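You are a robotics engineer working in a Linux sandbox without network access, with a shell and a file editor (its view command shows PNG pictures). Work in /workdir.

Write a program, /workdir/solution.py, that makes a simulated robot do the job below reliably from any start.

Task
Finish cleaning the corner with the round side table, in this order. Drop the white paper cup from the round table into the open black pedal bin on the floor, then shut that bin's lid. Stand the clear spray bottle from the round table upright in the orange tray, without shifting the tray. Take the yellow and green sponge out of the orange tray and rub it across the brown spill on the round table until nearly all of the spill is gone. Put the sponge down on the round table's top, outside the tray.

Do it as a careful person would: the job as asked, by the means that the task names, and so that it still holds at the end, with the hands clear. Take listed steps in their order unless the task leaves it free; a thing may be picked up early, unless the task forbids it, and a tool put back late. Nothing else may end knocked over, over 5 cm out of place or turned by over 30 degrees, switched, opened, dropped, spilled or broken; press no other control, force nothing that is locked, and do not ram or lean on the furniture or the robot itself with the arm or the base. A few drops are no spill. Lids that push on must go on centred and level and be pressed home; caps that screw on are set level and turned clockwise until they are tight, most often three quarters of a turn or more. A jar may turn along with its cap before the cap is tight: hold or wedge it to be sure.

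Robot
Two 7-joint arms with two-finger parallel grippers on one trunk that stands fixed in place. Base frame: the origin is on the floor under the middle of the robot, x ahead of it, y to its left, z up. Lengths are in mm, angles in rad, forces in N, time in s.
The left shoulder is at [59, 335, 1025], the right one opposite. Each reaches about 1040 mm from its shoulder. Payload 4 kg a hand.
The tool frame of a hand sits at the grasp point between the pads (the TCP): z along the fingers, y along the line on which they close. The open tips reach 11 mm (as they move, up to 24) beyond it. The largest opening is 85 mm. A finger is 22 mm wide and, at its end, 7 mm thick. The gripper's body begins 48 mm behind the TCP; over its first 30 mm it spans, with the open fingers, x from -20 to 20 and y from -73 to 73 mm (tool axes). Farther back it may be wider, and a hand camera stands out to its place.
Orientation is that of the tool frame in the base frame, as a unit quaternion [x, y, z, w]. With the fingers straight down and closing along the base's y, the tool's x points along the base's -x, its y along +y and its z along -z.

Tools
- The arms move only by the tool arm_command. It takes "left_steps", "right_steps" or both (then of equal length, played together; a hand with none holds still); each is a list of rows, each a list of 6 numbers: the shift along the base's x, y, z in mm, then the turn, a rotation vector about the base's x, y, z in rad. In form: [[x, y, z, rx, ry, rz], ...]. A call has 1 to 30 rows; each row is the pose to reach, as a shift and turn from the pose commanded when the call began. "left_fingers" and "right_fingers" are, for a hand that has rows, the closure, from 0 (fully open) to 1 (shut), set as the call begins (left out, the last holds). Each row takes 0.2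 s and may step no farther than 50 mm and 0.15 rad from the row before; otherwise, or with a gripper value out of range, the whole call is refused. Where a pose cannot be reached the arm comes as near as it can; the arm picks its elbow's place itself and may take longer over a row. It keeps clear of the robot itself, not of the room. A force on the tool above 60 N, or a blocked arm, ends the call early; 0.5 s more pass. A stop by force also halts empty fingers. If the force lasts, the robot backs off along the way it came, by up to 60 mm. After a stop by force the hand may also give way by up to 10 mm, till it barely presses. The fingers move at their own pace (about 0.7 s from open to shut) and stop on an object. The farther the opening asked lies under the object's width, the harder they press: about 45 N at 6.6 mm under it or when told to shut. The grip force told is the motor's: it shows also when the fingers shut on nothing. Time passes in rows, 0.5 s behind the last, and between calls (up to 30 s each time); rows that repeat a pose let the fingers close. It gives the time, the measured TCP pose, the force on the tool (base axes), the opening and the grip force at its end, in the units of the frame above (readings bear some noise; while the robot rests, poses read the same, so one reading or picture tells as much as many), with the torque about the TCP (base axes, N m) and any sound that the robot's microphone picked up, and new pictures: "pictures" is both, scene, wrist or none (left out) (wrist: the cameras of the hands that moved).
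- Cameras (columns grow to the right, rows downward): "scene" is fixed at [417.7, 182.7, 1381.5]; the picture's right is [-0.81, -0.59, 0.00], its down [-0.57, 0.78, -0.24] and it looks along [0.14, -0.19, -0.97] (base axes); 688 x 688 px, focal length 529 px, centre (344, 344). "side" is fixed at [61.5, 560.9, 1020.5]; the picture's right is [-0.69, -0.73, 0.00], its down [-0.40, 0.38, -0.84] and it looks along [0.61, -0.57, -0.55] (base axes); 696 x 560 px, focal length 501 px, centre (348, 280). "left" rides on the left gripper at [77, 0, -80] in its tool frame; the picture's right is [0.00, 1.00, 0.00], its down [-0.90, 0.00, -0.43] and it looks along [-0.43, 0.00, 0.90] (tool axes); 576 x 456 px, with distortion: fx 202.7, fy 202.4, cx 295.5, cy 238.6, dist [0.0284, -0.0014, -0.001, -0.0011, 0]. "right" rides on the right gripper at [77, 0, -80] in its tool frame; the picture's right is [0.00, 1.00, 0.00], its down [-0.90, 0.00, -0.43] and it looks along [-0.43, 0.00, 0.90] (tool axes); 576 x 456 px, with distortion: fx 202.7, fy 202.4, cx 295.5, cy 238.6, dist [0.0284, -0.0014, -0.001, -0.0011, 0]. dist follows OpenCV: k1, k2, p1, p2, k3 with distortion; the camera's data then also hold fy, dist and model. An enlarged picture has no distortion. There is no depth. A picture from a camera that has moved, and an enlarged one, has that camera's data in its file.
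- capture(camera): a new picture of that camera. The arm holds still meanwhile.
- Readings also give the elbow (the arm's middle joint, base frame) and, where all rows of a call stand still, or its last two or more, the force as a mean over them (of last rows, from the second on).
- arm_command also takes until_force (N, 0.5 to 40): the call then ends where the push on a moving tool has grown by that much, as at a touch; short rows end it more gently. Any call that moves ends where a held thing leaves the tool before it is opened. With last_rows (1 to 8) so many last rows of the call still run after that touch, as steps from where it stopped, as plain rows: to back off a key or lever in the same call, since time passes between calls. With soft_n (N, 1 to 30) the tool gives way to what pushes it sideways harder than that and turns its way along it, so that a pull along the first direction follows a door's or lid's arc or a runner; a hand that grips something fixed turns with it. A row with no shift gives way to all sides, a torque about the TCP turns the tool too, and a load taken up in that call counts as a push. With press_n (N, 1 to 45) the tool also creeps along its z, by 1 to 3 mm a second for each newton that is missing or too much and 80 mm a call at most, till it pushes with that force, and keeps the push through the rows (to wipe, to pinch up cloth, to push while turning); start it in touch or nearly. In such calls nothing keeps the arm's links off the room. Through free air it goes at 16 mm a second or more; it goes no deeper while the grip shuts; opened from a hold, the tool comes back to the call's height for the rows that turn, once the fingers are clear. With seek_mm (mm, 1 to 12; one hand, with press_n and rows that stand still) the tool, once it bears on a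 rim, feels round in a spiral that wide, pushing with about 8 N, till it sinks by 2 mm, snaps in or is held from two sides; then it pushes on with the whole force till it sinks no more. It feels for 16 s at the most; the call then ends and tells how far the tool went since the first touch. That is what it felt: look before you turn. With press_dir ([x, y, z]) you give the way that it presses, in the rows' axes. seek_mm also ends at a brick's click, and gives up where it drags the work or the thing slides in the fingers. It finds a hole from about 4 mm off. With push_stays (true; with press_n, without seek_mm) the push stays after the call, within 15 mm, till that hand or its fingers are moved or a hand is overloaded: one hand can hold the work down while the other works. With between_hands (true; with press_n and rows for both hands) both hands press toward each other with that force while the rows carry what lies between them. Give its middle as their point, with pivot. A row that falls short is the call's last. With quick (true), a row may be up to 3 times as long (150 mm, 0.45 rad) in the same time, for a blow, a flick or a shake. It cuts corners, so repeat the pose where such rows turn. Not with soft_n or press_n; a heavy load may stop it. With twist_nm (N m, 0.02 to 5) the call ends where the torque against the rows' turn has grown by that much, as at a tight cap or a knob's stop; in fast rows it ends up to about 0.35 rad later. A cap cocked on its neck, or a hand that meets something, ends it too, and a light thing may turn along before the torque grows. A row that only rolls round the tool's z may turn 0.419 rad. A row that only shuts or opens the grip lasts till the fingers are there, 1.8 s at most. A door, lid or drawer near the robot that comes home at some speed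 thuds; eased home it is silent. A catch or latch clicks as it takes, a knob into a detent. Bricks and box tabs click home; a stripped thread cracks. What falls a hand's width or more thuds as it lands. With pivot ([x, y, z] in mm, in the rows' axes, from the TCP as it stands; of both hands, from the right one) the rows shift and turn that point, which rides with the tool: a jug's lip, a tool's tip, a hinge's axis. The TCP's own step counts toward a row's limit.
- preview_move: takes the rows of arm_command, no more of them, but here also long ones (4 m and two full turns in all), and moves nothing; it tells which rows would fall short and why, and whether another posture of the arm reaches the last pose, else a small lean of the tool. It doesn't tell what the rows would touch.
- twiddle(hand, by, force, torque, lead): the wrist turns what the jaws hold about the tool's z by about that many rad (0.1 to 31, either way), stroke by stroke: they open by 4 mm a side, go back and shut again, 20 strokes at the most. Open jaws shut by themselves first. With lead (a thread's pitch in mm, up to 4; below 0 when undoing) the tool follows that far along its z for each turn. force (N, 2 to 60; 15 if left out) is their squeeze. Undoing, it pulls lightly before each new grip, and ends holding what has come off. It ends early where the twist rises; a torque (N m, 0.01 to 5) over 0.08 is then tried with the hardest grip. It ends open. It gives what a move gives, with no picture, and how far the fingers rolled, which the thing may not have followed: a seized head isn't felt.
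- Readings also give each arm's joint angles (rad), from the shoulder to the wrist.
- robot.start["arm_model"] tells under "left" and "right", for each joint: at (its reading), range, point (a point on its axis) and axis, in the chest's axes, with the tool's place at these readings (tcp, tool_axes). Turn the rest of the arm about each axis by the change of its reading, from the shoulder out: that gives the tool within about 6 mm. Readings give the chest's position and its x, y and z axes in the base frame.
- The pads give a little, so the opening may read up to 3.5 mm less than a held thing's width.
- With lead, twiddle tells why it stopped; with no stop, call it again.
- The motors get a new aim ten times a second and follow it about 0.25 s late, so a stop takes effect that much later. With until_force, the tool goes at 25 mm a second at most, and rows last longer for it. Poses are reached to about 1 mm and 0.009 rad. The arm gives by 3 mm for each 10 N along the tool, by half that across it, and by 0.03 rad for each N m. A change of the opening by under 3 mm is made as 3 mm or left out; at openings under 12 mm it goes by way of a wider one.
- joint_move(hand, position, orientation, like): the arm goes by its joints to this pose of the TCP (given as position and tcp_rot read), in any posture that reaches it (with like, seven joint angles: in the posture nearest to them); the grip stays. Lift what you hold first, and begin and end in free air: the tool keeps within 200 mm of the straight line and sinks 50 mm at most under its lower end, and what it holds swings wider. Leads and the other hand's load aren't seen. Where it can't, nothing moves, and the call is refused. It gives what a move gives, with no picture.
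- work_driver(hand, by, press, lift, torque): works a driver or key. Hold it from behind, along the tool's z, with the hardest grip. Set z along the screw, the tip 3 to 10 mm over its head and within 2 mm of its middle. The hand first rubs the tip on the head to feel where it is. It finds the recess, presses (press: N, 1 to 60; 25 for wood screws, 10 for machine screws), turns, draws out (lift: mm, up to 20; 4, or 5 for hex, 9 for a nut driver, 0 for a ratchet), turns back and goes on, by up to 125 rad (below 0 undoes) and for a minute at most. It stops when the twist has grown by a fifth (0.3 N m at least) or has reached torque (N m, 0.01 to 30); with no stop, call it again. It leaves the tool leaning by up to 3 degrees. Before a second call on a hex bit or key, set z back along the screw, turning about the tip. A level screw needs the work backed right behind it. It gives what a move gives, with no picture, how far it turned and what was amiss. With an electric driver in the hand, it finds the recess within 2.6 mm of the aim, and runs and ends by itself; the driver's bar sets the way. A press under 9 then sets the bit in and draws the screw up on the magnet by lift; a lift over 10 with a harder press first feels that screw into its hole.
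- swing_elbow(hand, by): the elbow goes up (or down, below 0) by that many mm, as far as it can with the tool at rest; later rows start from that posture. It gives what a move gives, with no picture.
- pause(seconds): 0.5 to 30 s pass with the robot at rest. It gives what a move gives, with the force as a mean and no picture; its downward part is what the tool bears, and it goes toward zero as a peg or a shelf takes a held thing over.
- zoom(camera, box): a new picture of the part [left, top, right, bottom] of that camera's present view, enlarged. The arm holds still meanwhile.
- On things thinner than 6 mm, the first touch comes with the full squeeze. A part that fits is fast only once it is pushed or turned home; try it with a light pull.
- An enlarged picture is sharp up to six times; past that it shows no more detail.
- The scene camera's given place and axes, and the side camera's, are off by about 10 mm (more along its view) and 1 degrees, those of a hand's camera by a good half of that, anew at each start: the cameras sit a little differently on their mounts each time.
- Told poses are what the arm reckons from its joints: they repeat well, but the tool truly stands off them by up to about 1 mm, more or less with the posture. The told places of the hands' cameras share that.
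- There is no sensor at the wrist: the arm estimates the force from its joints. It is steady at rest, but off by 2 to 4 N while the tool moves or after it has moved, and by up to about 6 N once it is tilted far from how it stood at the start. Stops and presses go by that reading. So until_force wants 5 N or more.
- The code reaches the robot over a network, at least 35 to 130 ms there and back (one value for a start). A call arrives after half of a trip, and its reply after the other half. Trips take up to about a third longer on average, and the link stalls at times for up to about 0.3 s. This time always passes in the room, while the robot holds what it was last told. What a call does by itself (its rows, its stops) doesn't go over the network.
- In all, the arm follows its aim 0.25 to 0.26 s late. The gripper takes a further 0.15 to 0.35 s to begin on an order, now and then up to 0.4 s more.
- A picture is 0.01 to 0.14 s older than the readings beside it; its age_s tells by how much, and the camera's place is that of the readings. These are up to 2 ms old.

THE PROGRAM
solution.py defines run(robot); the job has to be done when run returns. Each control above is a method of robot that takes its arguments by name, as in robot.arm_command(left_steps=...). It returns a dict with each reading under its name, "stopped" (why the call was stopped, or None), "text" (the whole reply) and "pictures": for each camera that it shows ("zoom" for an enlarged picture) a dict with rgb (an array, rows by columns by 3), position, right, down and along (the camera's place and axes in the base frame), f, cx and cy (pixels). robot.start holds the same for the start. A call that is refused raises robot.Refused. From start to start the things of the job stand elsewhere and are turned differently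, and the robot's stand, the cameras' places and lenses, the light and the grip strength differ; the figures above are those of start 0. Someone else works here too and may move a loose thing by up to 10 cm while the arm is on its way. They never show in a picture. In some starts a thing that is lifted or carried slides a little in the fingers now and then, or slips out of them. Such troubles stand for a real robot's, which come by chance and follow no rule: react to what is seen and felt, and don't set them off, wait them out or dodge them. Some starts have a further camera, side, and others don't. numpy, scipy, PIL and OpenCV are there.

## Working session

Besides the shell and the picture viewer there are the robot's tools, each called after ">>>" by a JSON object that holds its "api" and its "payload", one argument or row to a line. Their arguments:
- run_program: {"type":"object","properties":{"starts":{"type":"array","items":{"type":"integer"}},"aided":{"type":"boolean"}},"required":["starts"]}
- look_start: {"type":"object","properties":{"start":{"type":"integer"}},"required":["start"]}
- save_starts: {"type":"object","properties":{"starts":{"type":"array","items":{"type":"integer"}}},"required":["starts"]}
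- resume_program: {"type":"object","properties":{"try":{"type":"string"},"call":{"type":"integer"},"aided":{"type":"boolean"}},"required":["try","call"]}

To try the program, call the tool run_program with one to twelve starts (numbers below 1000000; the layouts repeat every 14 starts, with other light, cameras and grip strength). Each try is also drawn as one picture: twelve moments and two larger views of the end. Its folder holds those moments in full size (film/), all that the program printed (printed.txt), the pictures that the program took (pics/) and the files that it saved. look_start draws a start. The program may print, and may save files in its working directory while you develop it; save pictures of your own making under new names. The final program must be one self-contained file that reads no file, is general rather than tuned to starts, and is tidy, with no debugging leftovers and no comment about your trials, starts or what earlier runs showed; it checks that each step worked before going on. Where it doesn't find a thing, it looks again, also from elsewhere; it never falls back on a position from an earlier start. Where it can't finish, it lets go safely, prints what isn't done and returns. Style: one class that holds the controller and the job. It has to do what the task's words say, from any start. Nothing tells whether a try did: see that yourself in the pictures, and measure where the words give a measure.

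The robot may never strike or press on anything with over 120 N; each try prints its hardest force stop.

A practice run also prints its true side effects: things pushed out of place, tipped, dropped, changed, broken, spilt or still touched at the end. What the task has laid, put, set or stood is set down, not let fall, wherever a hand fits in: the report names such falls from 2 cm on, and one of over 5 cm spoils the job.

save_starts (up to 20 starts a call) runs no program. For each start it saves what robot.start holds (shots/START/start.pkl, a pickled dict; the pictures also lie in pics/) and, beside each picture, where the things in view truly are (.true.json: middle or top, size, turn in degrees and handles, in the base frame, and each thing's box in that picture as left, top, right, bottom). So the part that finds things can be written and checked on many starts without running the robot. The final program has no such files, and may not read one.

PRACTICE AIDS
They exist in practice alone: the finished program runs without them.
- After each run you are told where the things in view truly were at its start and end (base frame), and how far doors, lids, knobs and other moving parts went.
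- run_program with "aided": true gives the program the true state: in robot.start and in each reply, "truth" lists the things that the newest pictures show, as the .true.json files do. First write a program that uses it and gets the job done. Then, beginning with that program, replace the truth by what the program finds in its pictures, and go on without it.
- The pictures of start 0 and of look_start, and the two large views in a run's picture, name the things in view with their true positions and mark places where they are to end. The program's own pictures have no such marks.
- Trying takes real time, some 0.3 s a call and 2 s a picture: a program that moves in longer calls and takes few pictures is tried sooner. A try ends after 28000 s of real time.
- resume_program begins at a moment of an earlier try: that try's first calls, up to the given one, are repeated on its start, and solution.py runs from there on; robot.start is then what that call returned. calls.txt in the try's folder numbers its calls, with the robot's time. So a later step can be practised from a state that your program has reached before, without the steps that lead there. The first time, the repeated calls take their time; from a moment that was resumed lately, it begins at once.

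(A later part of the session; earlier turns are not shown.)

```bash
cd /workdir; for R in $(ls -d runs/* | tail -6); do echo == $R; grep -v '^[lr] ' $R/dev.txt | cut -c1-160; grep "^[lr] .*\[[\"']" $R/dev.txt | grep -v "as much as was asked" | sed 's/\] \[.*\] F/ F/' | cut -c1-260; done
```

```text
== runs/009_start2
TRAVEL FAILED right [ 458.02730533 -127.38508837  730.        ]
   MOVED used paper cup [772.0, -243.0, 556.0] [554.0, 242.0, 88.0] -23.0 0
lid touch 34.80000000000001
   elbow [185.0, 21.9, 830.0] [408.2, -99.0, 971.0] [-2.6 -1.7 -2.8  2.1 -0.5 -1.6 -0.6] 111.0 [573.0, -285.3, 623.8]
   MOVED spray bottle [707.0, -297.0, 593.0] [917.0, -35.0, 623.0] -21.0 0
   MOVED spray bottle [917.0, -35.0, 623.0] [915.0, -34.0, 596.0] -22.0 0
   MOVED sponge [802.0, 50.0, 540.0] [789.0, 21.0, 540.0] None None
   MOVED sponge [789.0, 21.0, 540.0] [523.0, -191.0, 727.0] None None
   MOVED sponge [525.0, -191.0, 728.0] [710.0, -187.0, 537.0] None None
r 49.6 1 grip/let_go [571 260 396 F [0.9, 0.4, 0.3] w 85.2 0.0 ['heard: thud']
l 76.8 10 shut_the_lid [464 142 396 F [-0.6, 0.9, 1.5] w 60.4 0.0 ['heard: thud']
== runs/009_start27
TRAVEL FAILED right [ 458.01757792 -128.29723493  730.        ]
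   MOVED used paper cup [618.0, -61.0, 556.0] [574.0, 217.0, 79.0] -165.0 83
lid touch 34.89999999999998
   elbow [184.0, 20.9, 828.1] [408.2, -99.0, 969.9] [-2.6 -1.7 -2.8  2.1 -0.5 -1.6 -0.6] 109.0 [573.1, -285.3, 624.2]
   MOVED spray bottle [707.0, -297.0, 593.0] [835.0, -88.0, 621.0] -23.0 0
   MOVED spray bottle [835.0, -88.0, 621.0] [835.0, -89.0, 596.0] -23.0 0
   MOVED sponge [802.0, 50.0, 540.0] [802.0, 35.0, 540.0] None None
   MOVED sponge [802.0, 35.0, 540.0] [524.0, -189.0, 728.0] None None
   MOVED sponge [526.0, -190.0, 729.0] [710.0, -184.0, 537.0] None None
r 39.1 2 bin_the_cup [618 -61 577 F [2.5, 1.3, -0.7] w 55.2 2.9 ['stopped in row 1 (right hand): the held thing left the tool; the commanded pose is now the measured one']
r 45.9 1 grip/let_go [570 260 397 F [0.8, -1.0, 0.6] w 84.8 0.0 ['heard: thud']
l 75.5 10 shut_the_lid [464 140 396 F [2.2, -0.4, 0.2] w 60.4 0.1 ['heard: thud']
== runs/009_start5
   elbow [209.0, -701.9, 1155.0] [271.2, -572.9, 1296.9] [-0.8  0.9 -0.6  2.5  0.4 -0.6  0.7] 30.2 [468.3, -318.5, 799.7]
TRAVEL FAILED right [ 388.22861358 -172.06766902  730.        ]
   MOVED used paper cup [547.0, -155.0, 556.0] [490.0, 148.0, 79.0] -155.0 83
lid touch 35.30000000000001
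TRAVEL FAILED right [ 505.89127573 -333.1374724   623.71010072]
TRAVEL FAILED right [ 505.89127573 -333.1374724   623.71010072]
TRAVEL FAILED right [ 505.89127573 -333.1374724   623.71010072]
TRAVEL FAILED right [ 505.89127573 -333.1374724   623.71010072]
   MOVED sponge [732.0, -21.0, 540.0] [732.0, -36.0, 540.0] None None
   MOVED sponge [732.0, -36.0, 540.0] [453.0, -264.0, 728.0] None None
   MOVED sponge [452.0, -266.0, 728.0] [638.0, -256.0, 537.0] None None
r 53.4 1 grip/let_go [501 191 397 F [0.5, 0.2, 0.9] w 84.7 0.0 ['heard: thud']
l 89.2 10 shut_the_lid [394  71 396 F [2.0, -2.7, -1.4] w 60.3 0.1 ['heard: thud']
r 116.1 5 let_go/stand_the_bottle [ 297 -400  851 F [1.7, -1.2, -0.7] w 84.7 0.2 ['right hand out of reach, approached as far as the arm can: row 5 (row 5: joint 4 at its end (1 is at the shoulder); short by 17.0 mm and 0.0 rad)']
r 126.8 5 let_go/stand_the_bottle [ 297 -400  851 F [0.0, 0.5, -1.3] w 84.7 0.0 ['right hand out of reach, approached as far as the arm can: row 5 (row 5: joint 4 at its end (1 is at the shoulder); short by 17.0 mm and 0.0 rad)']
r 137.3 5 let_go/stand_the_bottle [ 297 -400  852 F [0.7, -0.9, -0.7] w 84.7 0.1 ['right hand out of reach, approached as far as the arm can: row 5 (row 5: joint 4 at its end (1 is at the shoulder); short by 17.0 mm and 0.0 rad)']
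r 147.6 5 let_go/stand_the_bottle [ 297 -401  851 F [-0.4, 0.1, -0.7] w 84.7 0.0 ['right hand out of reach, approached as far as the arm can: row 5 (row 5: joint 4 at its end (1 is at the shoulder); short by 17.0 mm and 0.0 rad)']
== runs/009_start6
   elbow [280.9, -644.9, 1195.0] [294.0, -598.0, 1250.1] [-0.8  1.  -0.9  2.5 -0.1 -0.7  1.1] 26.9 [479.6, -276.2, 799.5]
TRAVEL FAILED right [ 387.03710771 -137.37983612  730.        ]
TRAVEL FAILED right [512.50511116 -13.07795084 830.        ]
   MOVED used paper cup [559.0, -95.0, 556.0] [488.0, 219.0, 79.0] -4.0 83
lid touch 35.0
TRAVEL FAILED right [ 506.89127573 -262.1374724   623.71010072]
TRAVEL FAILED right [ 506.89127573 -262.1374724   623.71010072]
TRAVEL FAILED right [ 506.89127573 -262.1374724   623.71010072]
TRAVEL FAILED right [ 506.89127573 -262.1374724   623.71010072]
   MOVED sponge [732.0, 50.0, 540.0] [748.0, 51.0, 540.0] None None
   MOVED sponge [748.0, 51.0, 540.0] [454.0, -194.0, 728.0] None None
   MOVED sponge [453.0, -196.0, 729.0] [640.0, -184.0, 537.0] None None
r 47.3 1 grip/let_go [502 260 397 F [-0.3, 2.6, 0.3] w 84.7 0.0 ['heard: thud']
l 79.4 10 shut_the_lid [394 141 395 F [0.8, -0.6, -2.2] w 60.5 0.1 ['heard: thud']
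r 101.2 5 let_go/stand_the_bottle [ 296 -399  852 F [0.7, 1.5, -0.3] w 84.7 0.0 ['right hand out of reach, approached as far as the arm can: row 5 (row 5: joint 4 at its end (1 is at the shoulder); short by 16.0 mm and 0.0 rad)']
r 111.4 5 let_go/stand_the_bottle [ 297 -400  851 F [0.3, 0.5, 0.1] w 84.7 0.0 ['right hand out of reach, approached as far as the arm can: row 5 (row 5: joint 4 at its end (1 is at the shoulder); short by 17.0 mm and 0.0 rad)']
r 121.8 5 let_go/stand_the_bottle [ 297 -399  851 F [-0.2, 0.1, 0.4] w 84.7 0.0 ['right hand out of reach, approached as far as the arm can: row 5 (row 5: joint 4 at its end (1 is at the shoulder); short by 17.0 mm and 0.0 rad)']
r 132.2 5 let_go/stand_the_bottle [ 297 -399  851 F [0.6, 0.9, 0.3] w 84.7 0.1 ['right hand out of reach, approached as far as the arm can: row 5 (row 5: joint 4 at its end (1 is at the shoulder); short by 17.0 mm and 0.0 rad)']
== runs/009_start7
TRAVEL FAILED right [ 426.46326808 -186.1410097   730.        ]
   elbow [311.9, -19.9, 1156.9] [364.2, -142.0, 1247.1] [ 0.6  1.   0.4  2.3 -2.7  0.7  2.5] 38.9 [525.5, -209.5, 683.9]
   MOVED used paper cup [589.0, -193.0, 556.0] [548.0, 197.0, 79.0] 152.0 83
lid touch 35.0
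TRAVEL FAILED right [ 541.89127573 -368.1374724   623.71010072]
TRAVEL FAILED right [ 541.89127573 -368.1374724   623.71010072]
TRAVEL FAILED right [ 541.89127573 -368.1374724   623.71010072]
TRAVEL FAILED right [ 541.89127573 -368.1374724   623.71010072]
   MOVED sponge [767.0, -56.0, 540.0] [768.0, -71.0, 540.0] None None
   MOVED sponge [768.0, -71.0, 540.0] [490.0, -301.0, 728.0] None None
   MOVED sponge [488.0, -303.0, 728.0] [677.0, -292.0, 537.0] None None
r 53.7 1 grip/let_go [536 154 397 F [-0.1, 0.3, -0.8] w 85.1 0.1 ['heard: thud']
l 88.4 10 shut_the_lid [429  35 395 F [1.9, 2.1, 2.1] w 60.4 0.1 ['heard: thud']
r 116.3 5 let_go/stand_the_bottle [ 296 -402  852 F [0.6, 0.4, -0.3] w 85.1 0.1 ['right hand out of reach, approached as far as the arm can: row 5 (row 5: joint 4 at its end (1 is at the shoulder); short by 16.0 mm and 0.0 rad)']
r 131.8 5 let_go/stand_the_bottle [ 297 -401  851 F [0.9, 0.8, 0.5] w 85.1 0.0 ['right hand out of reach, approached as far as the arm can: row 5 (row 5: joint 4 at its end (1 is at the shoulder); short by 17.0 mm and 0.0 rad)']
r 143.1 5 let_go/stand_the_bottle [ 297 -399  851 F [-1.3, -1.1, -0.7] w 85.1 0.1 ['right hand out of reach, approached as far as the arm can: row 5 (row 5: joint 4 at its end (1 is at the shoulder); short by 17.0 mm and 0.0 rad)']
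r 154.1 5 let_go/stand_the_bottle [ 297 -402  851 F [-0.4, -0.6, -1.0] w 85.1 0.1 ['right hand out of reach, approached as far as the arm can: row 5 (row 5: joint 4 at its end (1 is at the shoulder); short by 17.0 mm and 0.0 rad)']
== runs/009_start9
TRAVEL FAILED right [ 423.34380189 -150.62785053  730.        ]
   elbow [317.0, -39.0, 1188.1] [357.0, -130.2, 1246.2] [ 0.6  1.   0.4  2.3 -2.7  0.7  2.6] 36.7 [510.1, -187.7, 683.9]
TRAVEL FAILED right [536. 225. 397.]
   MOVED used paper cup [571.0, -165.0, 556.0] [501.0, 199.0, 79.0] 133.0 83
CUP DOWN {'name': 'used paper cup', 'centre': [501.0, 199.0, 79.0], 'size': [65.0, 62.0, 70.0], 'yaw': 133.0, 'tilt': 83, 'foot_top_z': [31.0, 127.0]}
lid touch 35.0
TRAVEL FAILED right [ 539.34790922 -308.60985735  623.71010072]
TRAVEL FAILED right [ 539.34790922 -308.60985735  623.71010072]
TRAVEL FAILED right [ 539.34790922 -308.60985735  623.71010072]
TRAVEL FAILED right [ 539.34790922 -308.60985735  623.71010072]
   MOVED sponge [767.0, 14.0, 540.0] [767.0, -1.0, 540.0] None None
   MOVED sponge [767.0, -1.0, 540.0] [490.0, -228.0, 728.0] None None
   MOVED sponge [489.0, -230.0, 729.0] [676.0, -220.0, 537.0] None None
r 49.7 25 travel/travel [535 223 397 F [0.3, 1.7, -0.3] w 55.2 2.4 ['stopped in row 25 (right hand): the held thing left the tool; the commanded pose is now the measured one']
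r 51.1 1 grip/let_go [535 223 397 F [0.2, 1.8, -0.4] w 85.2 0.0 ['heard: thud']
l 85.4 10 shut_the_lid [430 105 396 F [0.6, -1.5, -0.8] w 60.5 0.0 ['heard: thud']
r 112.4 5 let_go/stand_the_bottle [ 296 -401  851 F [0.2, 1.1, -0.2] w 85.2 0.1 ['right hand out of reach, approached as far as the arm can: row 5 (row 5: joint 4 at its end (1 is at the shoulder); short by 16.0 mm and 0.0 rad)']
r 123.2 5 let_go/stand_the_bottle [ 297 -400  851 F [0.7, 2.8, -0.7] w 85.2 0.1 ['right hand out of reach, approached as far as the arm can: row 5 (row 5: joint 4 at its end (1 is at the shoulder); short by 17.0 mm and 0.0 rad)']
r 133.0 5 let_go/stand_the_bottle [ 303 -398  850 F [0.5, 1.9, -0.1] w 85.2 0.1 ['right hand out of reach, approached as far as the arm can: row 4 (row 4: joint 4 at its end (1 is at the shoulder); short by 5.0 mm and 0.0 rad)']
r 140.2 5 let_go/stand_the_bottle [ 297 -402  851 F [2.6, 1.8, 0.0] w 85.2 0.0 ['right hand out of reach, approached as far as the arm can: row 5 (row 5: joint 4 at its end (1 is at the shoulder); short by 17.0 mm and 0.0 rad)']
```

```bash
cd /workdir && ls && ls src runs && cat build.sh && cat src/10_base.py
```

```text
__pycache__
build.sh
exp_lib.py
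geo.py
mont.py
pics
runs
shots
solution.py
src
start0
summ.py
summ2.py
t1.py
t2.py
t3.py
v
runs:
002_start0
004_start0
005_start0
006_start3
007_start12
008_start4
009_start2
009_start27
009_start5
009_start6
009_start7
009_start9

src:
10_base.py
30_job.py
dev_truth.py
#!/bin/bash
cd /workdir; cat "$@" > solution.py; python3 -m py_compile solution.py
"""Clean the corner with the round side table: cup, bin lid, spray bottle, spill, sponge.

Lengths are in mm and angles in degrees; a pose is a pair (position, rotation matrix).
"""
import itertools

import cv2
import numpy as np
from scipy.optimize import least_squares
from scipy.spatial.transform import Rotation

UP = np.array([0.0, 0.0, 1.0])
OPEN = 85.0
REACH = 716.0                   # shoulder to wrist, with the elbow still a little bent
REST_JOINTS = [-0.3, 0.5, 0.0, 2.3, 0.0, 0.2, 0.3]

# Sizes of the things. Where they stand is always found in the pictures.
TABLE_RADIUS, INLAY_RADIUS = 279.0, 243.0
TRAY_HALF, TRAY_HEIGHT, TRAY_FLOOR = np.array([135.0, 114.0]), 45.0, 3.0
CUP_RADIUS, CUP_HEIGHT = 32.5, 70.0
BOTTLE_RADIUS, BOTTLE_HEIGHT = 21.5, 185.0
SPONGE_HALF = np.array([45.0, 30.0, 16.0])
BIN_RADIUS, BIN_HEIGHT, HINGE_OUT, LID_LENGTH = 128.0, 312.0, 139.0, 269.0


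# ---------------------------------------------------------------- geometry

def heading(az):
    return np.array([np.cos(np.radians(az)), np.sin(np.radians(az)), 0.0])


def bearing(v):
    return float(np.degrees(np.arctan2(v[1], v[0])))


def wrap(angle, period=360.0):
    return (angle + period / 2) % period - period / 2


def turn(axis, angle):
    return Rotation.from_rotvec(np.radians(angle) * np.asarray(axis, float)).as_matrix()


def hand_axes(az, tilt):
    """Fingers leaning by tilt from straight down toward az, the camera on the far side."""
    return turn(UP, az) @ turn([0, 1, 0], -tilt) @ np.diag([1.0, -1.0, -1.0])


def shifted(pose, by):
    return pose[0] + by, pose[1]


def backed(pose, by):
    return pose[0] - by * pose[1][:, 2], pose[1]


def sample_path(poses, step, angle_step=0.12):
    """Poses along the straight lines through the given ones, without the first."""
    out = []
    for (p, a), (q, b) in zip(poses, poses[1:]):
        spin = Rotation.from_matrix(b @ a.T).as_rotvec()
        count = int(max(np.linalg.norm(q - p) / step, np.linalg.norm(spin) / angle_step)) + 1
        for t in np.arange(1, count + 1) / count:
            out.append((p + t * (q - p), Rotation.from_rotvec(t * spin).as_matrix() @ a))
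    return out


def rows_from(origin, poses):
    p, a = origin
    return [np.r_[q - p, Rotation.from_matrix(b @ a.T).as_rotvec()].tolist() for q, b in poses]


def corner_gap(*overhangs):
    """Signed distance to a block, from how far a point overhangs it along each axis."""
    outside = np.sqrt(sum(np.maximum(o, 0) ** 2 for o in overhangs))
    return outside + np.minimum(np.maximum.reduce(np.broadcast_arrays(*overhangs)), 0)


def oblong_gap(points, centre, yaw, half, rounding=0.0):
    """Signed distance, seen from above, to a rectangle with rounded corners."""
    d = points[..., :2] - centre[:2]
    along, across = d @ heading(yaw)[:2], d @ heading(yaw + 90)[:2]
    return corner_gap(abs(along) - half[0] + rounding, abs(across) - half[1] + rounding) - rounding


def cylinder_gap(points, foot, axis, radius, low, high):
    d = points - foot
    h = d @ axis
    off = np.linalg.norm(d - h[..., None] * axis, axis=-1)
    return corner_gap(off - radius, np.maximum(low - h, h - high))


def finger_tip(opening):
    """How far the tips reach beyond the grasp point."""
    return 24.0 - 13.0 * (opening / OPEN) ** 2


def hand_spheres(opening):
    """The gripper, its cameras and the wrist as rows of (x, y, z, radius) in the tool frame."""
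    tip, half = finger_tip(opening), opening / 2
    balls = [(0, 0, -66, 18), (80, 0, -96, 21), (52, 0, -113, 9), (-46, 0, -95, 19), (-46, 0, -109, 19)]
    balls += [(62, y, -150, 24) for y in (-28, 0, 28)]
    balls += [(0, 0, z, 41) for z in range(-130, -311, -30)]
    for side in (-1, 1):
        balls.append((0, side * 21, -70, 19))
        for x in (-1, 1):
            balls += [(5 * x, side * (half + 6), tip - back, 6) for back in (6, 16, 26, 36)]
            knuckle, root = np.array([half + 19, tip - 52]), np.array([48 + 0.16 * opening, -84])
            for y, z in np.linspace(knuckle, root, 3):
                balls.append((7 * x, side * y, z, 12))
            balls.append((10 * x, side * (half / 2 + 8), tip / 2 - 56, 9))
    return np.array(balls, float)


def rod_spheres(foot, axis, sections):
    return np.array([np.r_[foot + h * axis, radius] for h, radius in sections])


def sponge_spheres(centre, axes):
    corners = itertools.product((-33, -11, 11, 33), (-18, 0, 18), (-4, 4))
    return np.array([np.r_[centre + axes @ c, 12.0] for c in corners])


def into_hand(spheres, pose):
    return np.c_[(spheres[:, :3] - pose[0]) @ pose[1], spheres[:, 3]]
```

```bash
cd /workdir && cat src/30_job.py
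```

```text
class CornerCleaner:
    """Drives the two arms, keeps track of what stands where, and does the job."""

    def __init__(self, robot):
        self.robot = robot
        self.state = robot.start
        self.table = None       # middle of its top
        self.desk = None        # (a point on its front edge, direction away from us)
        self.bin = None         # (middle of its mouth, direction of the hinge, lid angle)
        self.tray = None        # (middle of its foot, yaw)
        self.cup = None         # (middle of its foot, axis)
        self.bottle = None      # (middle of its foot, axis)
        self.sponge = None      # (middle, yaw)
        self.load = {"left": None, "right": None}
        self.arms = {}
        for hand, model in robot.start["arm_model"].items():
            joints = np.array(model["point"]) + robot.start["chest position"]
            tcp = np.array(model["tcp"]) + robot.start["chest position"]
            links = np.diff([joints[1], joints[3], joints[5], tcp], axis=0)
            self.arms[hand] = (joints[1], *np.linalg.norm(links, axis=1))

    # ------------------------------------------------------------ arm control

    def pose(self, hand):
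        return (np.array(self.state[hand + "_position"]),
                Rotation.from_quat(self.state[hand + "_tcp_rot"]).as_matrix())

    def opening(self, hand):
        return self.state[hand + "_grip_width"]

    def command(self, hand, rows, **options):
        self.state = self.robot.arm_command(**{hand + "_steps": rows}, **options)
        return self.state["stopped"] is None

    def follow(self, hand, poses, step=35.0, **options):
        """Go through the poses in straight lines; False if the arm stopped or fell short."""
        samples = sample_path([self.pose(hand)] + list(poses), step)
        for first in range(0, len(samples), 30):
            if not self.command(hand, rows_from(self.pose(hand), samples[first:first + 30]), **options):
                return False
        return np.linalg.norm(self.pose(hand)[0] - samples[-1][0]) < 12

    def grip(self, hand, opening):
        self.command(hand, [[0.0] * 6], **{hand + "_fingers": float(np.clip(1 - opening / OPEN, 0, 1))})

    def previews(self, hand, poses):
        rows = rows_from(self.pose(hand), sample_path([self.pose(hand)] + list(poses), 150.0, 0.4))
        return "fall short" not in self.robot.preview_move(**{hand + "_steps": rows[:30]})["text"]

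    def rest_pose(self, hand):
        return np.array([370.0, 400.0 if hand == "left" else -400.0, 840.0]), hand_axes(0, 10)

    def take_rest_posture(self, hand):
        position, axes = self.rest_pose(hand)
        self.state = self.robot.joint_move(hand=hand, position=position.tolist(), like=REST_JOINTS,
                                           orientation=Rotation.from_matrix(axes).as_quat().tolist())

    def wake(self, hand):
        """Draw the hand back from wherever it starts and bring its camera to the far side."""
        position, axes = self.pose(hand)
        rest = self.rest_pose(hand)[0]
        self.follow(hand, [(np.r_[position[:2], max(position[2], rest[2])], axes), (rest, axes)])
        self.take_rest_posture(hand)

    def rest(self, hand):
        if np.linalg.norm(self.pose(hand)[0] - self.rest_pose(hand)[0]) > 15:
            self.travel(hand, self.rest_pose(hand))
        if np.abs(np.array(self.state[hand + "_joint angles"]) - REST_JOINTS).max() > 0.6:
            self.take_rest_posture(hand)

    # ------------------------------------------------------------ room to move

    def obstacles(self, points):
        """Signed distance from the points to each thing that is known and not in a hand."""
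        gaps = {"table": cylinder_gap(points, self.table, UP, TABLE_RADIUS, -80, 0)}
        height = points[..., 2] - self.table[2]
        if self.tray is not None:
            inset = -oblong_gap(points, *self.tray, TRAY_HALF, 20)
            wall = np.clip(23 - 0.22 * height, 13, 23)
            walls = corner_gap(np.maximum(-inset, inset - wall), height - TRAY_HEIGHT)
            gaps["tray"] = walls
        if self.desk is not None:
            edge, away = self.desk
            depth, above = (points - edge) @ away, points[..., 2] - edge[2]
            beside_table = TABLE_RADIUS + 15 - np.linalg.norm((points - self.table)[..., :2], axis=-1)
            gaps["desk"] = np.minimum.reduce([corner_gap(-depth, np.maximum(above, -35 - above)),
                                              corner_gap(20 - depth, np.maximum(above, -110 - above)),
                                              corner_gap(20 - depth, above, beside_table), 120 - depth])
        if self.bin is not None:
            mouth, az, angle = self.bin
            hinge, along, normal = self.lid_frame(angle)
            gaps["bin"] = cylinder_gap(points, mouth, UP, BIN_RADIUS, -BIN_HEIGHT, 5)
            gaps["lid"] = cylinder_gap(points, hinge + HINGE_OUT * along, normal, BIN_RADIUS + 2, 0, 28)
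            gaps["behind the bin"] = 115 - (points - hinge) @ heading(az)
        if self.cup is not None:
            gaps["cup"] = cylinder_gap(points, *self.cup, CUP_RADIUS, 0, CUP_HEIGHT)
        if self.bottle is not None:
            gaps["bottle"] = cylinder_gap(points, *self.bottle, BOTTLE_RADIUS, 0, 125)
            gaps["trigger"] = cylinder_gap(points, *self.bottle, 36, 121, BOTTLE_HEIGHT)
        if self.sponge is not None:
            gaps["sponge"] = corner_gap(oblong_gap(points, *self.sponge, SPONGE_HALF, 8),
                                        points[..., 2] - self.sponge[0][2] - SPONGE_HALF[2])
        return gaps

    def lid_frame(self, angle):
        """The hinge, the direction from it along the lid, and the lid's outward normal."""
        mouth, az, _ = self.bin
        out, a = heading(az), np.radians(angle)
        return mouth + HINGE_OUT * out, np.sin(a) * UP - np.cos(a) * out, np.cos(a) * UP + np.sin(a) * out

    def high_elbow(self, hand, positions, axes):
        """The wrist and the highest place of the elbow for tool poses."""
        shoulder, upper, fore, tool = self.arms[hand]
        wrist = positions - tool * axes[..., 2]
        span = np.linalg.norm(wrist - shoulder, axis=-1, keepdims=True)
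        line = (wrist - shoulder) / span
        lift = UP - line * line[..., 2:]
        lift /= np.linalg.norm(lift, axis=-1, keepdims=True)
        part = (span ** 2 + upper ** 2 - fore ** 2) / (2 * span)
        return wrist, shoulder + part * line + np.sqrt(np.maximum(upper ** 2 - part ** 2, 0)) * lift

    def reachable(self, hand, positions, axes):
        """Whether the arm gets there, elbow up, with its wrist not bent too sharply."""
        shoulder, _, fore, _ = self.arms[hand]
        wrist, elbow = self.high_elbow(hand, positions, axes)
        span = np.linalg.norm(wrist - shoulder, axis=-1)
        bend = ((wrist - elbow) * axes[..., 2]).sum(-1) / fore
        return (span < REACH) & (span > 300) & (bend > np.cos(1.85))

    def raise_elbow(self, hand):
        sag = self.high_elbow(hand, *self.pose(hand))[1][2] - self.state[hand + "_elbow"][2]
        if sag > 70:
            self.state = self.robot.swing_elbow(hand=hand, by=float(sag - 15))

    def clearances(self, poses, spheres):
        """For each obstacle, the gap to the spheres of the tool frame at each pose."""
        positions, axes = (np.array(part) for part in zip(*poses))
        points = positions[:, None] + np.einsum("nij,kj->nki", axes, spheres[:, :3])
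        return {name: (gap - spheres[:, 3]).min(axis=1) for name, gap in self.obstacles(points).items()}

    def crowding(self, hand, poses, spheres, wanted=None, usual=25.0):
        """A cost for each pose: 0 with the wanted room all round, inf if it touches or is out of reach."""
        positions, axes = (np.array(part) for part in zip(*poses))
        cost = np.where(self.reachable(hand, positions, axes), 0.0, np.inf)
        for name, gap in self.clearances(poses, spheres).items():
            room = (wanted or {}).get(name, usual)
            if room is not None:
                cost += np.where(gap < min(2.0, room / 3), np.inf, (np.maximum(room - gap, 0) / room) ** 2)
        return cost

    def travel(self, hand, goal, step=35.0):
        """Go to a pose by the shortest of several ways that keeps hand and load off the room."""
        start = self.pose(hand)
        spheres = hand_spheres(self.opening(hand))
        if self.load[hand] is not None:
            spheres = np.vstack([spheres, self.load[hand]])
        ends = self.clearances([start, goal], spheres)
        shoulder = self.arms[hand][0]
        ways = [[goal]]
        for rise, draw in itertools.product((0, 25, 55, 90, 140, 200), (0, 50, 110, 180)):
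            lifted = [shifted(pose, rise * UP - draw * heading(bearing(pose[0] - shoulder)))
                      for pose in (start, goal)]
            level = max(pose[0][2] for pose in lifted)
            levelled = [(np.r_[pose[0][:2], level], pose[1]) for pose in lifted]
            ways += [[lifted[0], goal], [lifted[1], goal], lifted + [goal], levelled + [goal]]
        rated = []
        for way in ways:
            samples = sample_path([start] + way, 15.0, 0.08)
            positions, axes = (np.array(part) for part in zip(*samples))
            from_start, from_goal = (np.linalg.norm(positions - end[0], axis=1) for end in (start, goal))
            shortfall = 0.0
            for name, gap in self.clearances(samples, spheres).items():
                room = np.minimum(ends[name][0] + 0.15 * from_start, ends[name][1] + 0.15 * from_goal)
                shortfall = max(shortfall, (np.minimum(room, 25.0) - gap).max())
            if shortfall < 12:
                length = np.linalg.norm(np.diff(np.vstack([start[0], positions]), axis=0), axis=1).sum()
                awkward = np.mean(~self.reachable(hand, positions, axes))
                rated.append((length + 60 * max(shortfall - 2, 0) + 3000 * awkward, way))
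        for _, way in sorted(rated, key=lambda item: item[0])[:8]:
            if self.previews(hand, way):
                arrived = self.follow(hand, way, step)
                if arrived and self.load[hand] is None:
                    self.raise_elbow(hand)
                return arrived
        return False

    # ------------------------------------------------------------ picking up and setting down

    def holds(self, hand, least_force):
        return self.state[hand + "_grasp_force"] > least_force and self.opening(hand) > 20

    def best_grasp(self, hand, grasps, costs, wanted, retreat):
        """The (cost, grasp) that leaves most room on the way in, or (inf, None)."""
        spheres = hand_spheres(OPEN)
        total = np.array(costs, float) + self.crowding(hand, grasps, spheres, wanted)
        for distance in (25, 55, 90):
            total += self.crowding(hand, [retreat(g, distance) for g in grasps], spheres, wanted) / 3
        best = int(np.argmin(total))
        return total[best], grasps[best] if np.isfinite(total[best]) else None

    def close_in(self, hand, find, plan, retreat):
        """Bring the open hand round a thing, looking again at each stage. Gives the grasp or None."""
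        stages = (130, 70, 35)
        stage = 0
        for _ in range(10):
            grasp = plan(hand)[1]
            if grasp is None:
                return None
            position, axes = self.pose(hand)
            if stage > 0:
                aim = retreat(grasp, stages[stage - 1])
                if np.linalg.norm(aim[0] - position) > 18 or np.trace(aim[1] @ axes.T) < 2.85:
                    stage = 0
            if stage == len(stages):
                return grasp if self.follow(hand, [grasp], 12.0, until_force=12) else None
            if stage == 0:
                arrived = self.travel(hand, retreat(grasp, stages[0]))
            else:
                arrived = self.follow(hand, [retreat(grasp, stages[stage])], 20.0)
            if not arrived or not find(hand):
                return None
            stage += 1
        return None

    def let_go(self, hand, retreat=backed):
        self.grip(hand, OPEN)
        self.load[hand] = None
        self.follow(hand, [retreat(self.pose(hand), 90)], 20.0)

    def lower(self, hand, depth, force=5.0):
        """Go down until the load bears on something; False if it met nothing."""
        self.follow(hand, [shifted(self.pose(hand), -depth * UP)], 8.0, until_force=force)
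        return self.state["stopped"] is not None

    # ------------------------------------------------------------ the cup

    def cup_grasp(self, hand):
        foot, axis = self.cup
        radial = bearing(foot - self.arms[hand][0])
        options = list(itertools.product(range(-70, 71, 10), range(15, 66, 5)))
        grasps = [(foot + (CUP_HEIGHT - 20) * axis, hand_axes(round(radial / 5) * 5 + az, tilt)) for az, tilt in options]
        costs = [(az / 120) ** 2 + ((tilt - 32) / 80) ** 2 for az, tilt in options]
        return self.best_grasp(hand, grasps, costs, {"cup": 7, "table": 12}, backed)

    def drop_pose(self, hand):
        mouth = self.bin[0]
        radial = bearing(mouth - self.arms[hand][0])
        held = np.degrees(np.arccos(-self.pose(hand)[1][2, 2]))
        options = list(itertools.product((-20, 0, 20), range(15, 66, 5), (85, 110, 140)))
        poses = [(mouth + height * UP, hand_axes(radial + az, tilt)) for az, tilt, height in options]
        costs = [(az / 60) ** 2 + ((tilt - held) / 20) ** 2 + height / 100 for az, tilt, height in options]
        return poses[int(np.argmin(costs + self.crowding(hand, poses, hand_spheres(55))))]

    def bin_the_cup(self):
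        for _ in range(4):
            if not self.find_cup():
                return self.cup_in_bin()
            hand = min(self.arms, key=lambda h: self.cup_grasp(h)[0] + 0.5 * (h == "left"))
            if self.close_in(hand, self.find_cup, self.cup_grasp, backed) is not None:
                self.grip(hand, 54)
                self.load[hand] = into_hand(rod_spheres(*self.cup, [(22, 24), (42, 31)]), self.pose(hand))
                self.cup = None
                self.follow(hand, [shifted(self.pose(hand), 15 * UP)], 10.0)
                if self.holds(hand, 0.8) and self.travel(hand, self.drop_pose(hand), 25.0) and self.holds(hand, 0.8):
                    self.let_go(hand)
                    done = self.cup_in_bin(hand)
                    self.rest(hand)
                    return done
            self.let_go(hand)
            self.rest(hand)
        return False

    # ------------------------------------------------------------ the lid

    def lid_pose(self, angle, depth):
        """The open fingers on either side of the lid's free edge, reaching over it by depth."""
        hinge, along, normal = self.lid_frame(angle)
        az = self.bin[1]
        lean = np.interp(angle, [10, 98], [62, 18])
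        axes = turn(heading(az + 90), -lean) @ hand_axes(az - 90, 0)
        return hinge + LID_LENGTH * along + 7 * normal + (depth - finger_tip(60)) * axes[:, 2], axes

    def shut_the_lid(self):
        hand = "left"
        angle = self.bin[2]
        self.grip(hand, 60)
        self.travel(hand, self.lid_pose(angle, -50))
        self.peek(hand)
        self.follow(hand, [self.lid_pose(angle, 32)], 12.0, until_force=10)
        self.follow(hand, [self.lid_pose(a, 32) for a in np.arange(angle, 11, -4.0)], 25.0)
        self.follow(hand, [self.lid_pose(12, -25)], 6.0)
        self.bin = (*self.bin[:2], 0.0)
        self.grip(hand, 0)
        hinge, along, _ = self.lid_frame(0)
        above = (hinge + 200 * along + (55 + finger_tip(0)) * UP, hand_axes(bearing(hinge - self.arms[hand][0]), 10))
        self.travel(hand, above)
        self.lower(hand, 45, 6)
        log('lid touch', self.pose(hand)[0][2] - finger_tip(0) - hinge[2])
        self.follow(hand, [above], 20.0)
        self.peek(hand)
        self.rest(hand)
        self.grip(hand, OPEN)
        return True

    # ------------------------------------------------------------ the bottle

    @staticmethod
    def level_retreat(pose, distance):
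        return shifted(pose, distance * (0.15 * UP - heading(bearing(pose[1][:, 2]))))

    def bottle_grasp(self, hand):
        foot, axis = self.bottle
        radial = round(bearing(foot - self.arms[hand][0]) / 5) * 5
        options = list(itertools.product(range(-60, 61, 10), (66, 70, 74)))
        grasps = [backed((foot + 82 * axis, hand_axes(radial + az, tilt)), 5) for az, tilt in options]
        costs = [((az - 10) / 100) ** 2 + ((tilt - 68) / 10) ** 2 for az, tilt in options]
        return self.best_grasp(hand, grasps, costs, {"bottle": 14, "trigger": 10, "table": 12}, self.level_retreat)

    def bottle_place(self, hand, foot_in_hand):
        centre, yaw = self.tray
        axes = self.pose(hand)[1]
        own = bearing(axes[:, 2])
        poses, costs = [], []
        for a, b in itertools.product(range(-72, 73, 12), range(-48, 49, 12)):
            foot = centre + a * heading(yaw) + b * heading(yaw + 90) + TRAY_FLOOR * UP
            radial = bearing(foot - self.arms[hand][0])
            from_sponge = np.inf if self.sponge is None else np.linalg.norm((foot - self.sponge[0])[:2])
            for az in range(-45, 46, 15):
                turned = turn(UP, radial + az - own) @ axes
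                poses.append((foot - turned @ foot_in_hand, turned))
                costs.append((az / 120) ** 2 + (max(160 - from_sponge, 0) / 50) ** 2)
        wanted = {"table": None, "tray": 15}
        total = costs + self.crowding(hand, poses, self.load[hand], dict(wanted, tray=25))
        for distance in (0, 40, 90):
            total += self.crowding(hand, [self.level_retreat(p, distance) for p in poses], hand_spheres(OPEN), wanted) / 2
        return poses[int(np.argmin(total))] if np.isfinite(total.min()) else None

    def stand_the_bottle(self):
        hand = "right"
        for _ in range(4):
            self.find_tray_and_sponge()
            if not self.find_bottle():
                return False
            if self.close_in(hand, self.find_bottle, self.bottle_grasp, self.level_retreat) is not None:
                self.grip(hand, 36)
                sections = [(h, BOTTLE_RADIUS) for h in (21, 45, 70, 100)] + [(135, 30), (160, 32)]
                self.load[hand] = into_hand(rod_spheres(*self.bottle, sections), self.pose(hand))
                foot_in_hand = (self.bottle[0] - self.pose(hand)[0]) @ self.pose(hand)[1]
                self.bottle = None
                self.follow(hand, [shifted(self.pose(hand), 12 * UP)], 8.0)
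                place = self.bottle_place(hand, foot_in_hand)
                if self.holds(hand, 4) and self.travel(hand, shifted(place, 25 * UP), 20.0) and self.holds(hand, 4):
                    self.peek(hand)
                    self.lower(hand, 35)
                    position, axes = self.pose(hand)
                    self.bottle = (position + axes @ foot_in_hand, UP)
                    self.let_go(hand, self.level_retreat)
                    self.find_bottle(hand)
                    self.rest(hand)
                    return True
            self.let_go(hand, self.level_retreat)
            self.rest(hand)
        return False

    # ------------------------------------------------------------ the sponge

    @staticmethod
    def steep_retreat(pose, distance):
        return shifted(pose, distance * (0.6 * UP - 0.45 * pose[1][:, 2]))

    @staticmethod
    def sponge_pose(centre, az, tilt):
        """The grasp across the sponge's width, with the tips a little over its underside."""
        axes = hand_axes(az, tilt)
        t = np.radians(tilt)
        height = finger_tip(44) * np.cos(t) + 11 * np.sin(t) + 9 - SPONGE_HALF[2]
        return centre + height * UP - 8 * np.sin(t) * heading(az), axes

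    def sponge_grasp(self, hand, sponge=None):
        centre, yaw = self.sponge if sponge is None else sponge
        radial = bearing(centre - self.arms[hand][0])
        az = radial + wrap(yaw - radial, 180)
        tilts = range(20, 51, 5)
        grasps = [self.sponge_pose(centre, az, tilt) for tilt in tilts]
        costs = [((tilt - 30) / 40) ** 2 + ((az - radial) / 90) ** 2 for tilt in tilts]
        return self.best_grasp(hand, grasps, costs, {"sponge": None, "table": 8, "tray": 10}, self.steep_retreat)

    def take_sponge(self, hand):
        grasp = self.close_in(hand, self.find_sponge, self.sponge_grasp, self.steep_retreat)
        if grasp is None:
            return False
        self.grip(hand, 42)
        centre, yaw = self.sponge
        self.load[hand] = into_hand(sponge_spheres(centre, turn(UP, yaw)), grasp)
        self.sponge = None
        self.follow(hand, [shifted(grasp, 12 * UP)], 8.0)
        return self.holds(hand, 1.5)

    def sponge_pose_at(self, hand, foot, az):
        """The pose that puts the held sponge flat on foot with its length along az."""
        axes = self.pose(hand)[1]
        axes = turn(UP, az - bearing(axes[:, 2])) @ axes
        return foot + SPONGE_HALF[2] * UP - axes @ self.load[hand][:, :3].mean(axis=0), axes

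    def set_sponge_down(self, hand, pose):
        if not (self.travel(hand, shifted(pose, 12 * UP), 25.0) and self.holds(hand, 1.5)):
            return False
        self.lower(hand, 14)
        self.let_go(hand, self.steep_retreat)
        return self.find_sponge(hand)

    def turn_sponge_for(self, taker, hand):
        """Lay the sponge in the tray so that the wiping arm can take it across its width."""
        centre = self.sponge[0]
        if not self.take_sponge(hand):
            return False
        options = []
        for dx, dy, az in itertools.product(range(-60, 61, 15), range(-60, 61, 15), range(-40, 41, 10)):
            middle = centre + np.array([dx, dy, 0.0])
            if oblong_gap(middle, *self.tray, TRAY_HALF) < -50:
                options.append((middle, az))
        poses = [self.sponge_pose_at(hand, middle - SPONGE_HALF[2] * UP, az) for middle, az in options]
        costs = self.crowding(hand, poses, self.load[hand], {"table": None, "tray": 15})
        costs += self.crowding(hand, poses, hand_spheres(OPEN), {"table": None, "tray": 10})
        for k in np.flatnonzero(np.isfinite(costs)):
            costs[k] += self.sponge_grasp(taker, options[k])[0] + (np.linalg.norm(options[k][0] - centre) / 200) ** 2
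        return self.set_sponge_down(hand, poses[int(np.argmin(costs))])

    def strokes(self, hand, spill):
        """Sideways strokes, as (first pose, last pose), that together cover the spill's points."""
        lanes = []
        middle = spill.mean(axis=0)
        radial = bearing(middle - self.arms[hand][0])
        spheres = hand_spheres(self.opening(hand))
        for az in radial + np.arange(-45, 46, 7.5):
            along, across = heading(az), heading(az + 90)
            a, b = (spill - middle) @ along, (spill - middle) @ across
            stops = np.arange(b.min() - 18, b.max() + 24, 6.0)
            origin = self.sponge_pose_at(hand, middle, az)
            for offset in np.arange(a.min(), a.max() + 6, 6.0):
                shifts = offset * along + stops[:, None] * across
                poses = [shifted(origin, shift) for shift in shifts]
                free = np.linalg.norm((middle + shifts - self.table)[:, :2], axis=1) < TABLE_RADIUS - 30
                free &= self.reachable(hand, origin[0] + shifts, origin[1])
                for body, room in ((self.load[hand], 8), (spheres, 14)):
                    for name, gap in self.clearances(poses, body).items():
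                        free &= (gap > room) | (name == "table")
                runs = np.split(np.flatnonzero(free), np.flatnonzero(np.diff(np.flatnonzero(free)) > 1) + 1)
                run = max(runs, key=len)
                if len(run) > 3:
                    covered = (abs(a - offset) < 32) & (b > stops[run[0]] - 18) & (b < stops[run[-1]] + 18)
                    lanes.append((covered, b, stops[run], [poses[k] for k in run], abs(az - radial)))
        strokes, left = [], np.ones(len(spill), bool)
        while lanes and len(strokes) < 6:
            covered, b, stops, poses, _ = max(lanes, key=lambda lane: (lane[0] & left).sum() * (1 - lane[4] / 400))
            if not (covered & left).any():
                break
            low, high = b[covered & left].min(), b[covered & left].max()
            first, last = (int(np.argmin(abs(stops - end))) for end in (low - 18, high + 18))
            strokes.append((poses[first], poses[last]))
            left &= ~covered
        return strokes

    def rub(self, hand, first, last):
        if not (self.travel(hand, shifted(first, 15 * UP), 25.0) and self.holds(hand, 1.5)):
            return False
        self.lower(hand, 20)
        start = self.pose(hand)
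        end = shifted(start, last[0] - first[0])
        rows = rows_from(start, sample_path([start, end, start], 14.0))
        self.command(hand, rows[:30], press_n=8, press_dir=[0, 0, -1])
        self.follow(hand, [shifted(first, 15 * UP)], 12.0)
        return self.holds(hand, 1.5)

    def wipe_the_spill(self):
        hand = "right"
        spill = self.find_spill()
        self.find_tray_and_sponge()
        if self.sponge_grasp(hand)[0] > 0.6:
            self.turn_sponge_for(hand, "left")
            self.rest("left")
        if not self.take_sponge(hand):
            return False
        for k, (first, last) in enumerate(self.strokes(hand, spill)):
            if not self.rub(hand, first, last):
                return False
            if k < 2:
                self.travel(hand, (self.table + [-330, -60, 230], self.pose(hand)[1]))
                self.peek(hand)
        self.travel(hand, (self.table + [-330, -60, 230], self.pose(hand)[1]))
        self.peek(hand)
        middle = spill.mean(axis=0)
        self.set_sponge_down(hand, self.sponge_pose_at(hand, middle, bearing(middle - self.arms[hand][0])))
        self.rest(hand)
        return True

    def work(self):
        for hand in self.arms:
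            self.wake(hand)
        self.survey()
        for step in (self.bin_the_cup, self.shut_the_lid, self.stand_the_bottle, self.wipe_the_spill):
            print(step.__name__, step())
```

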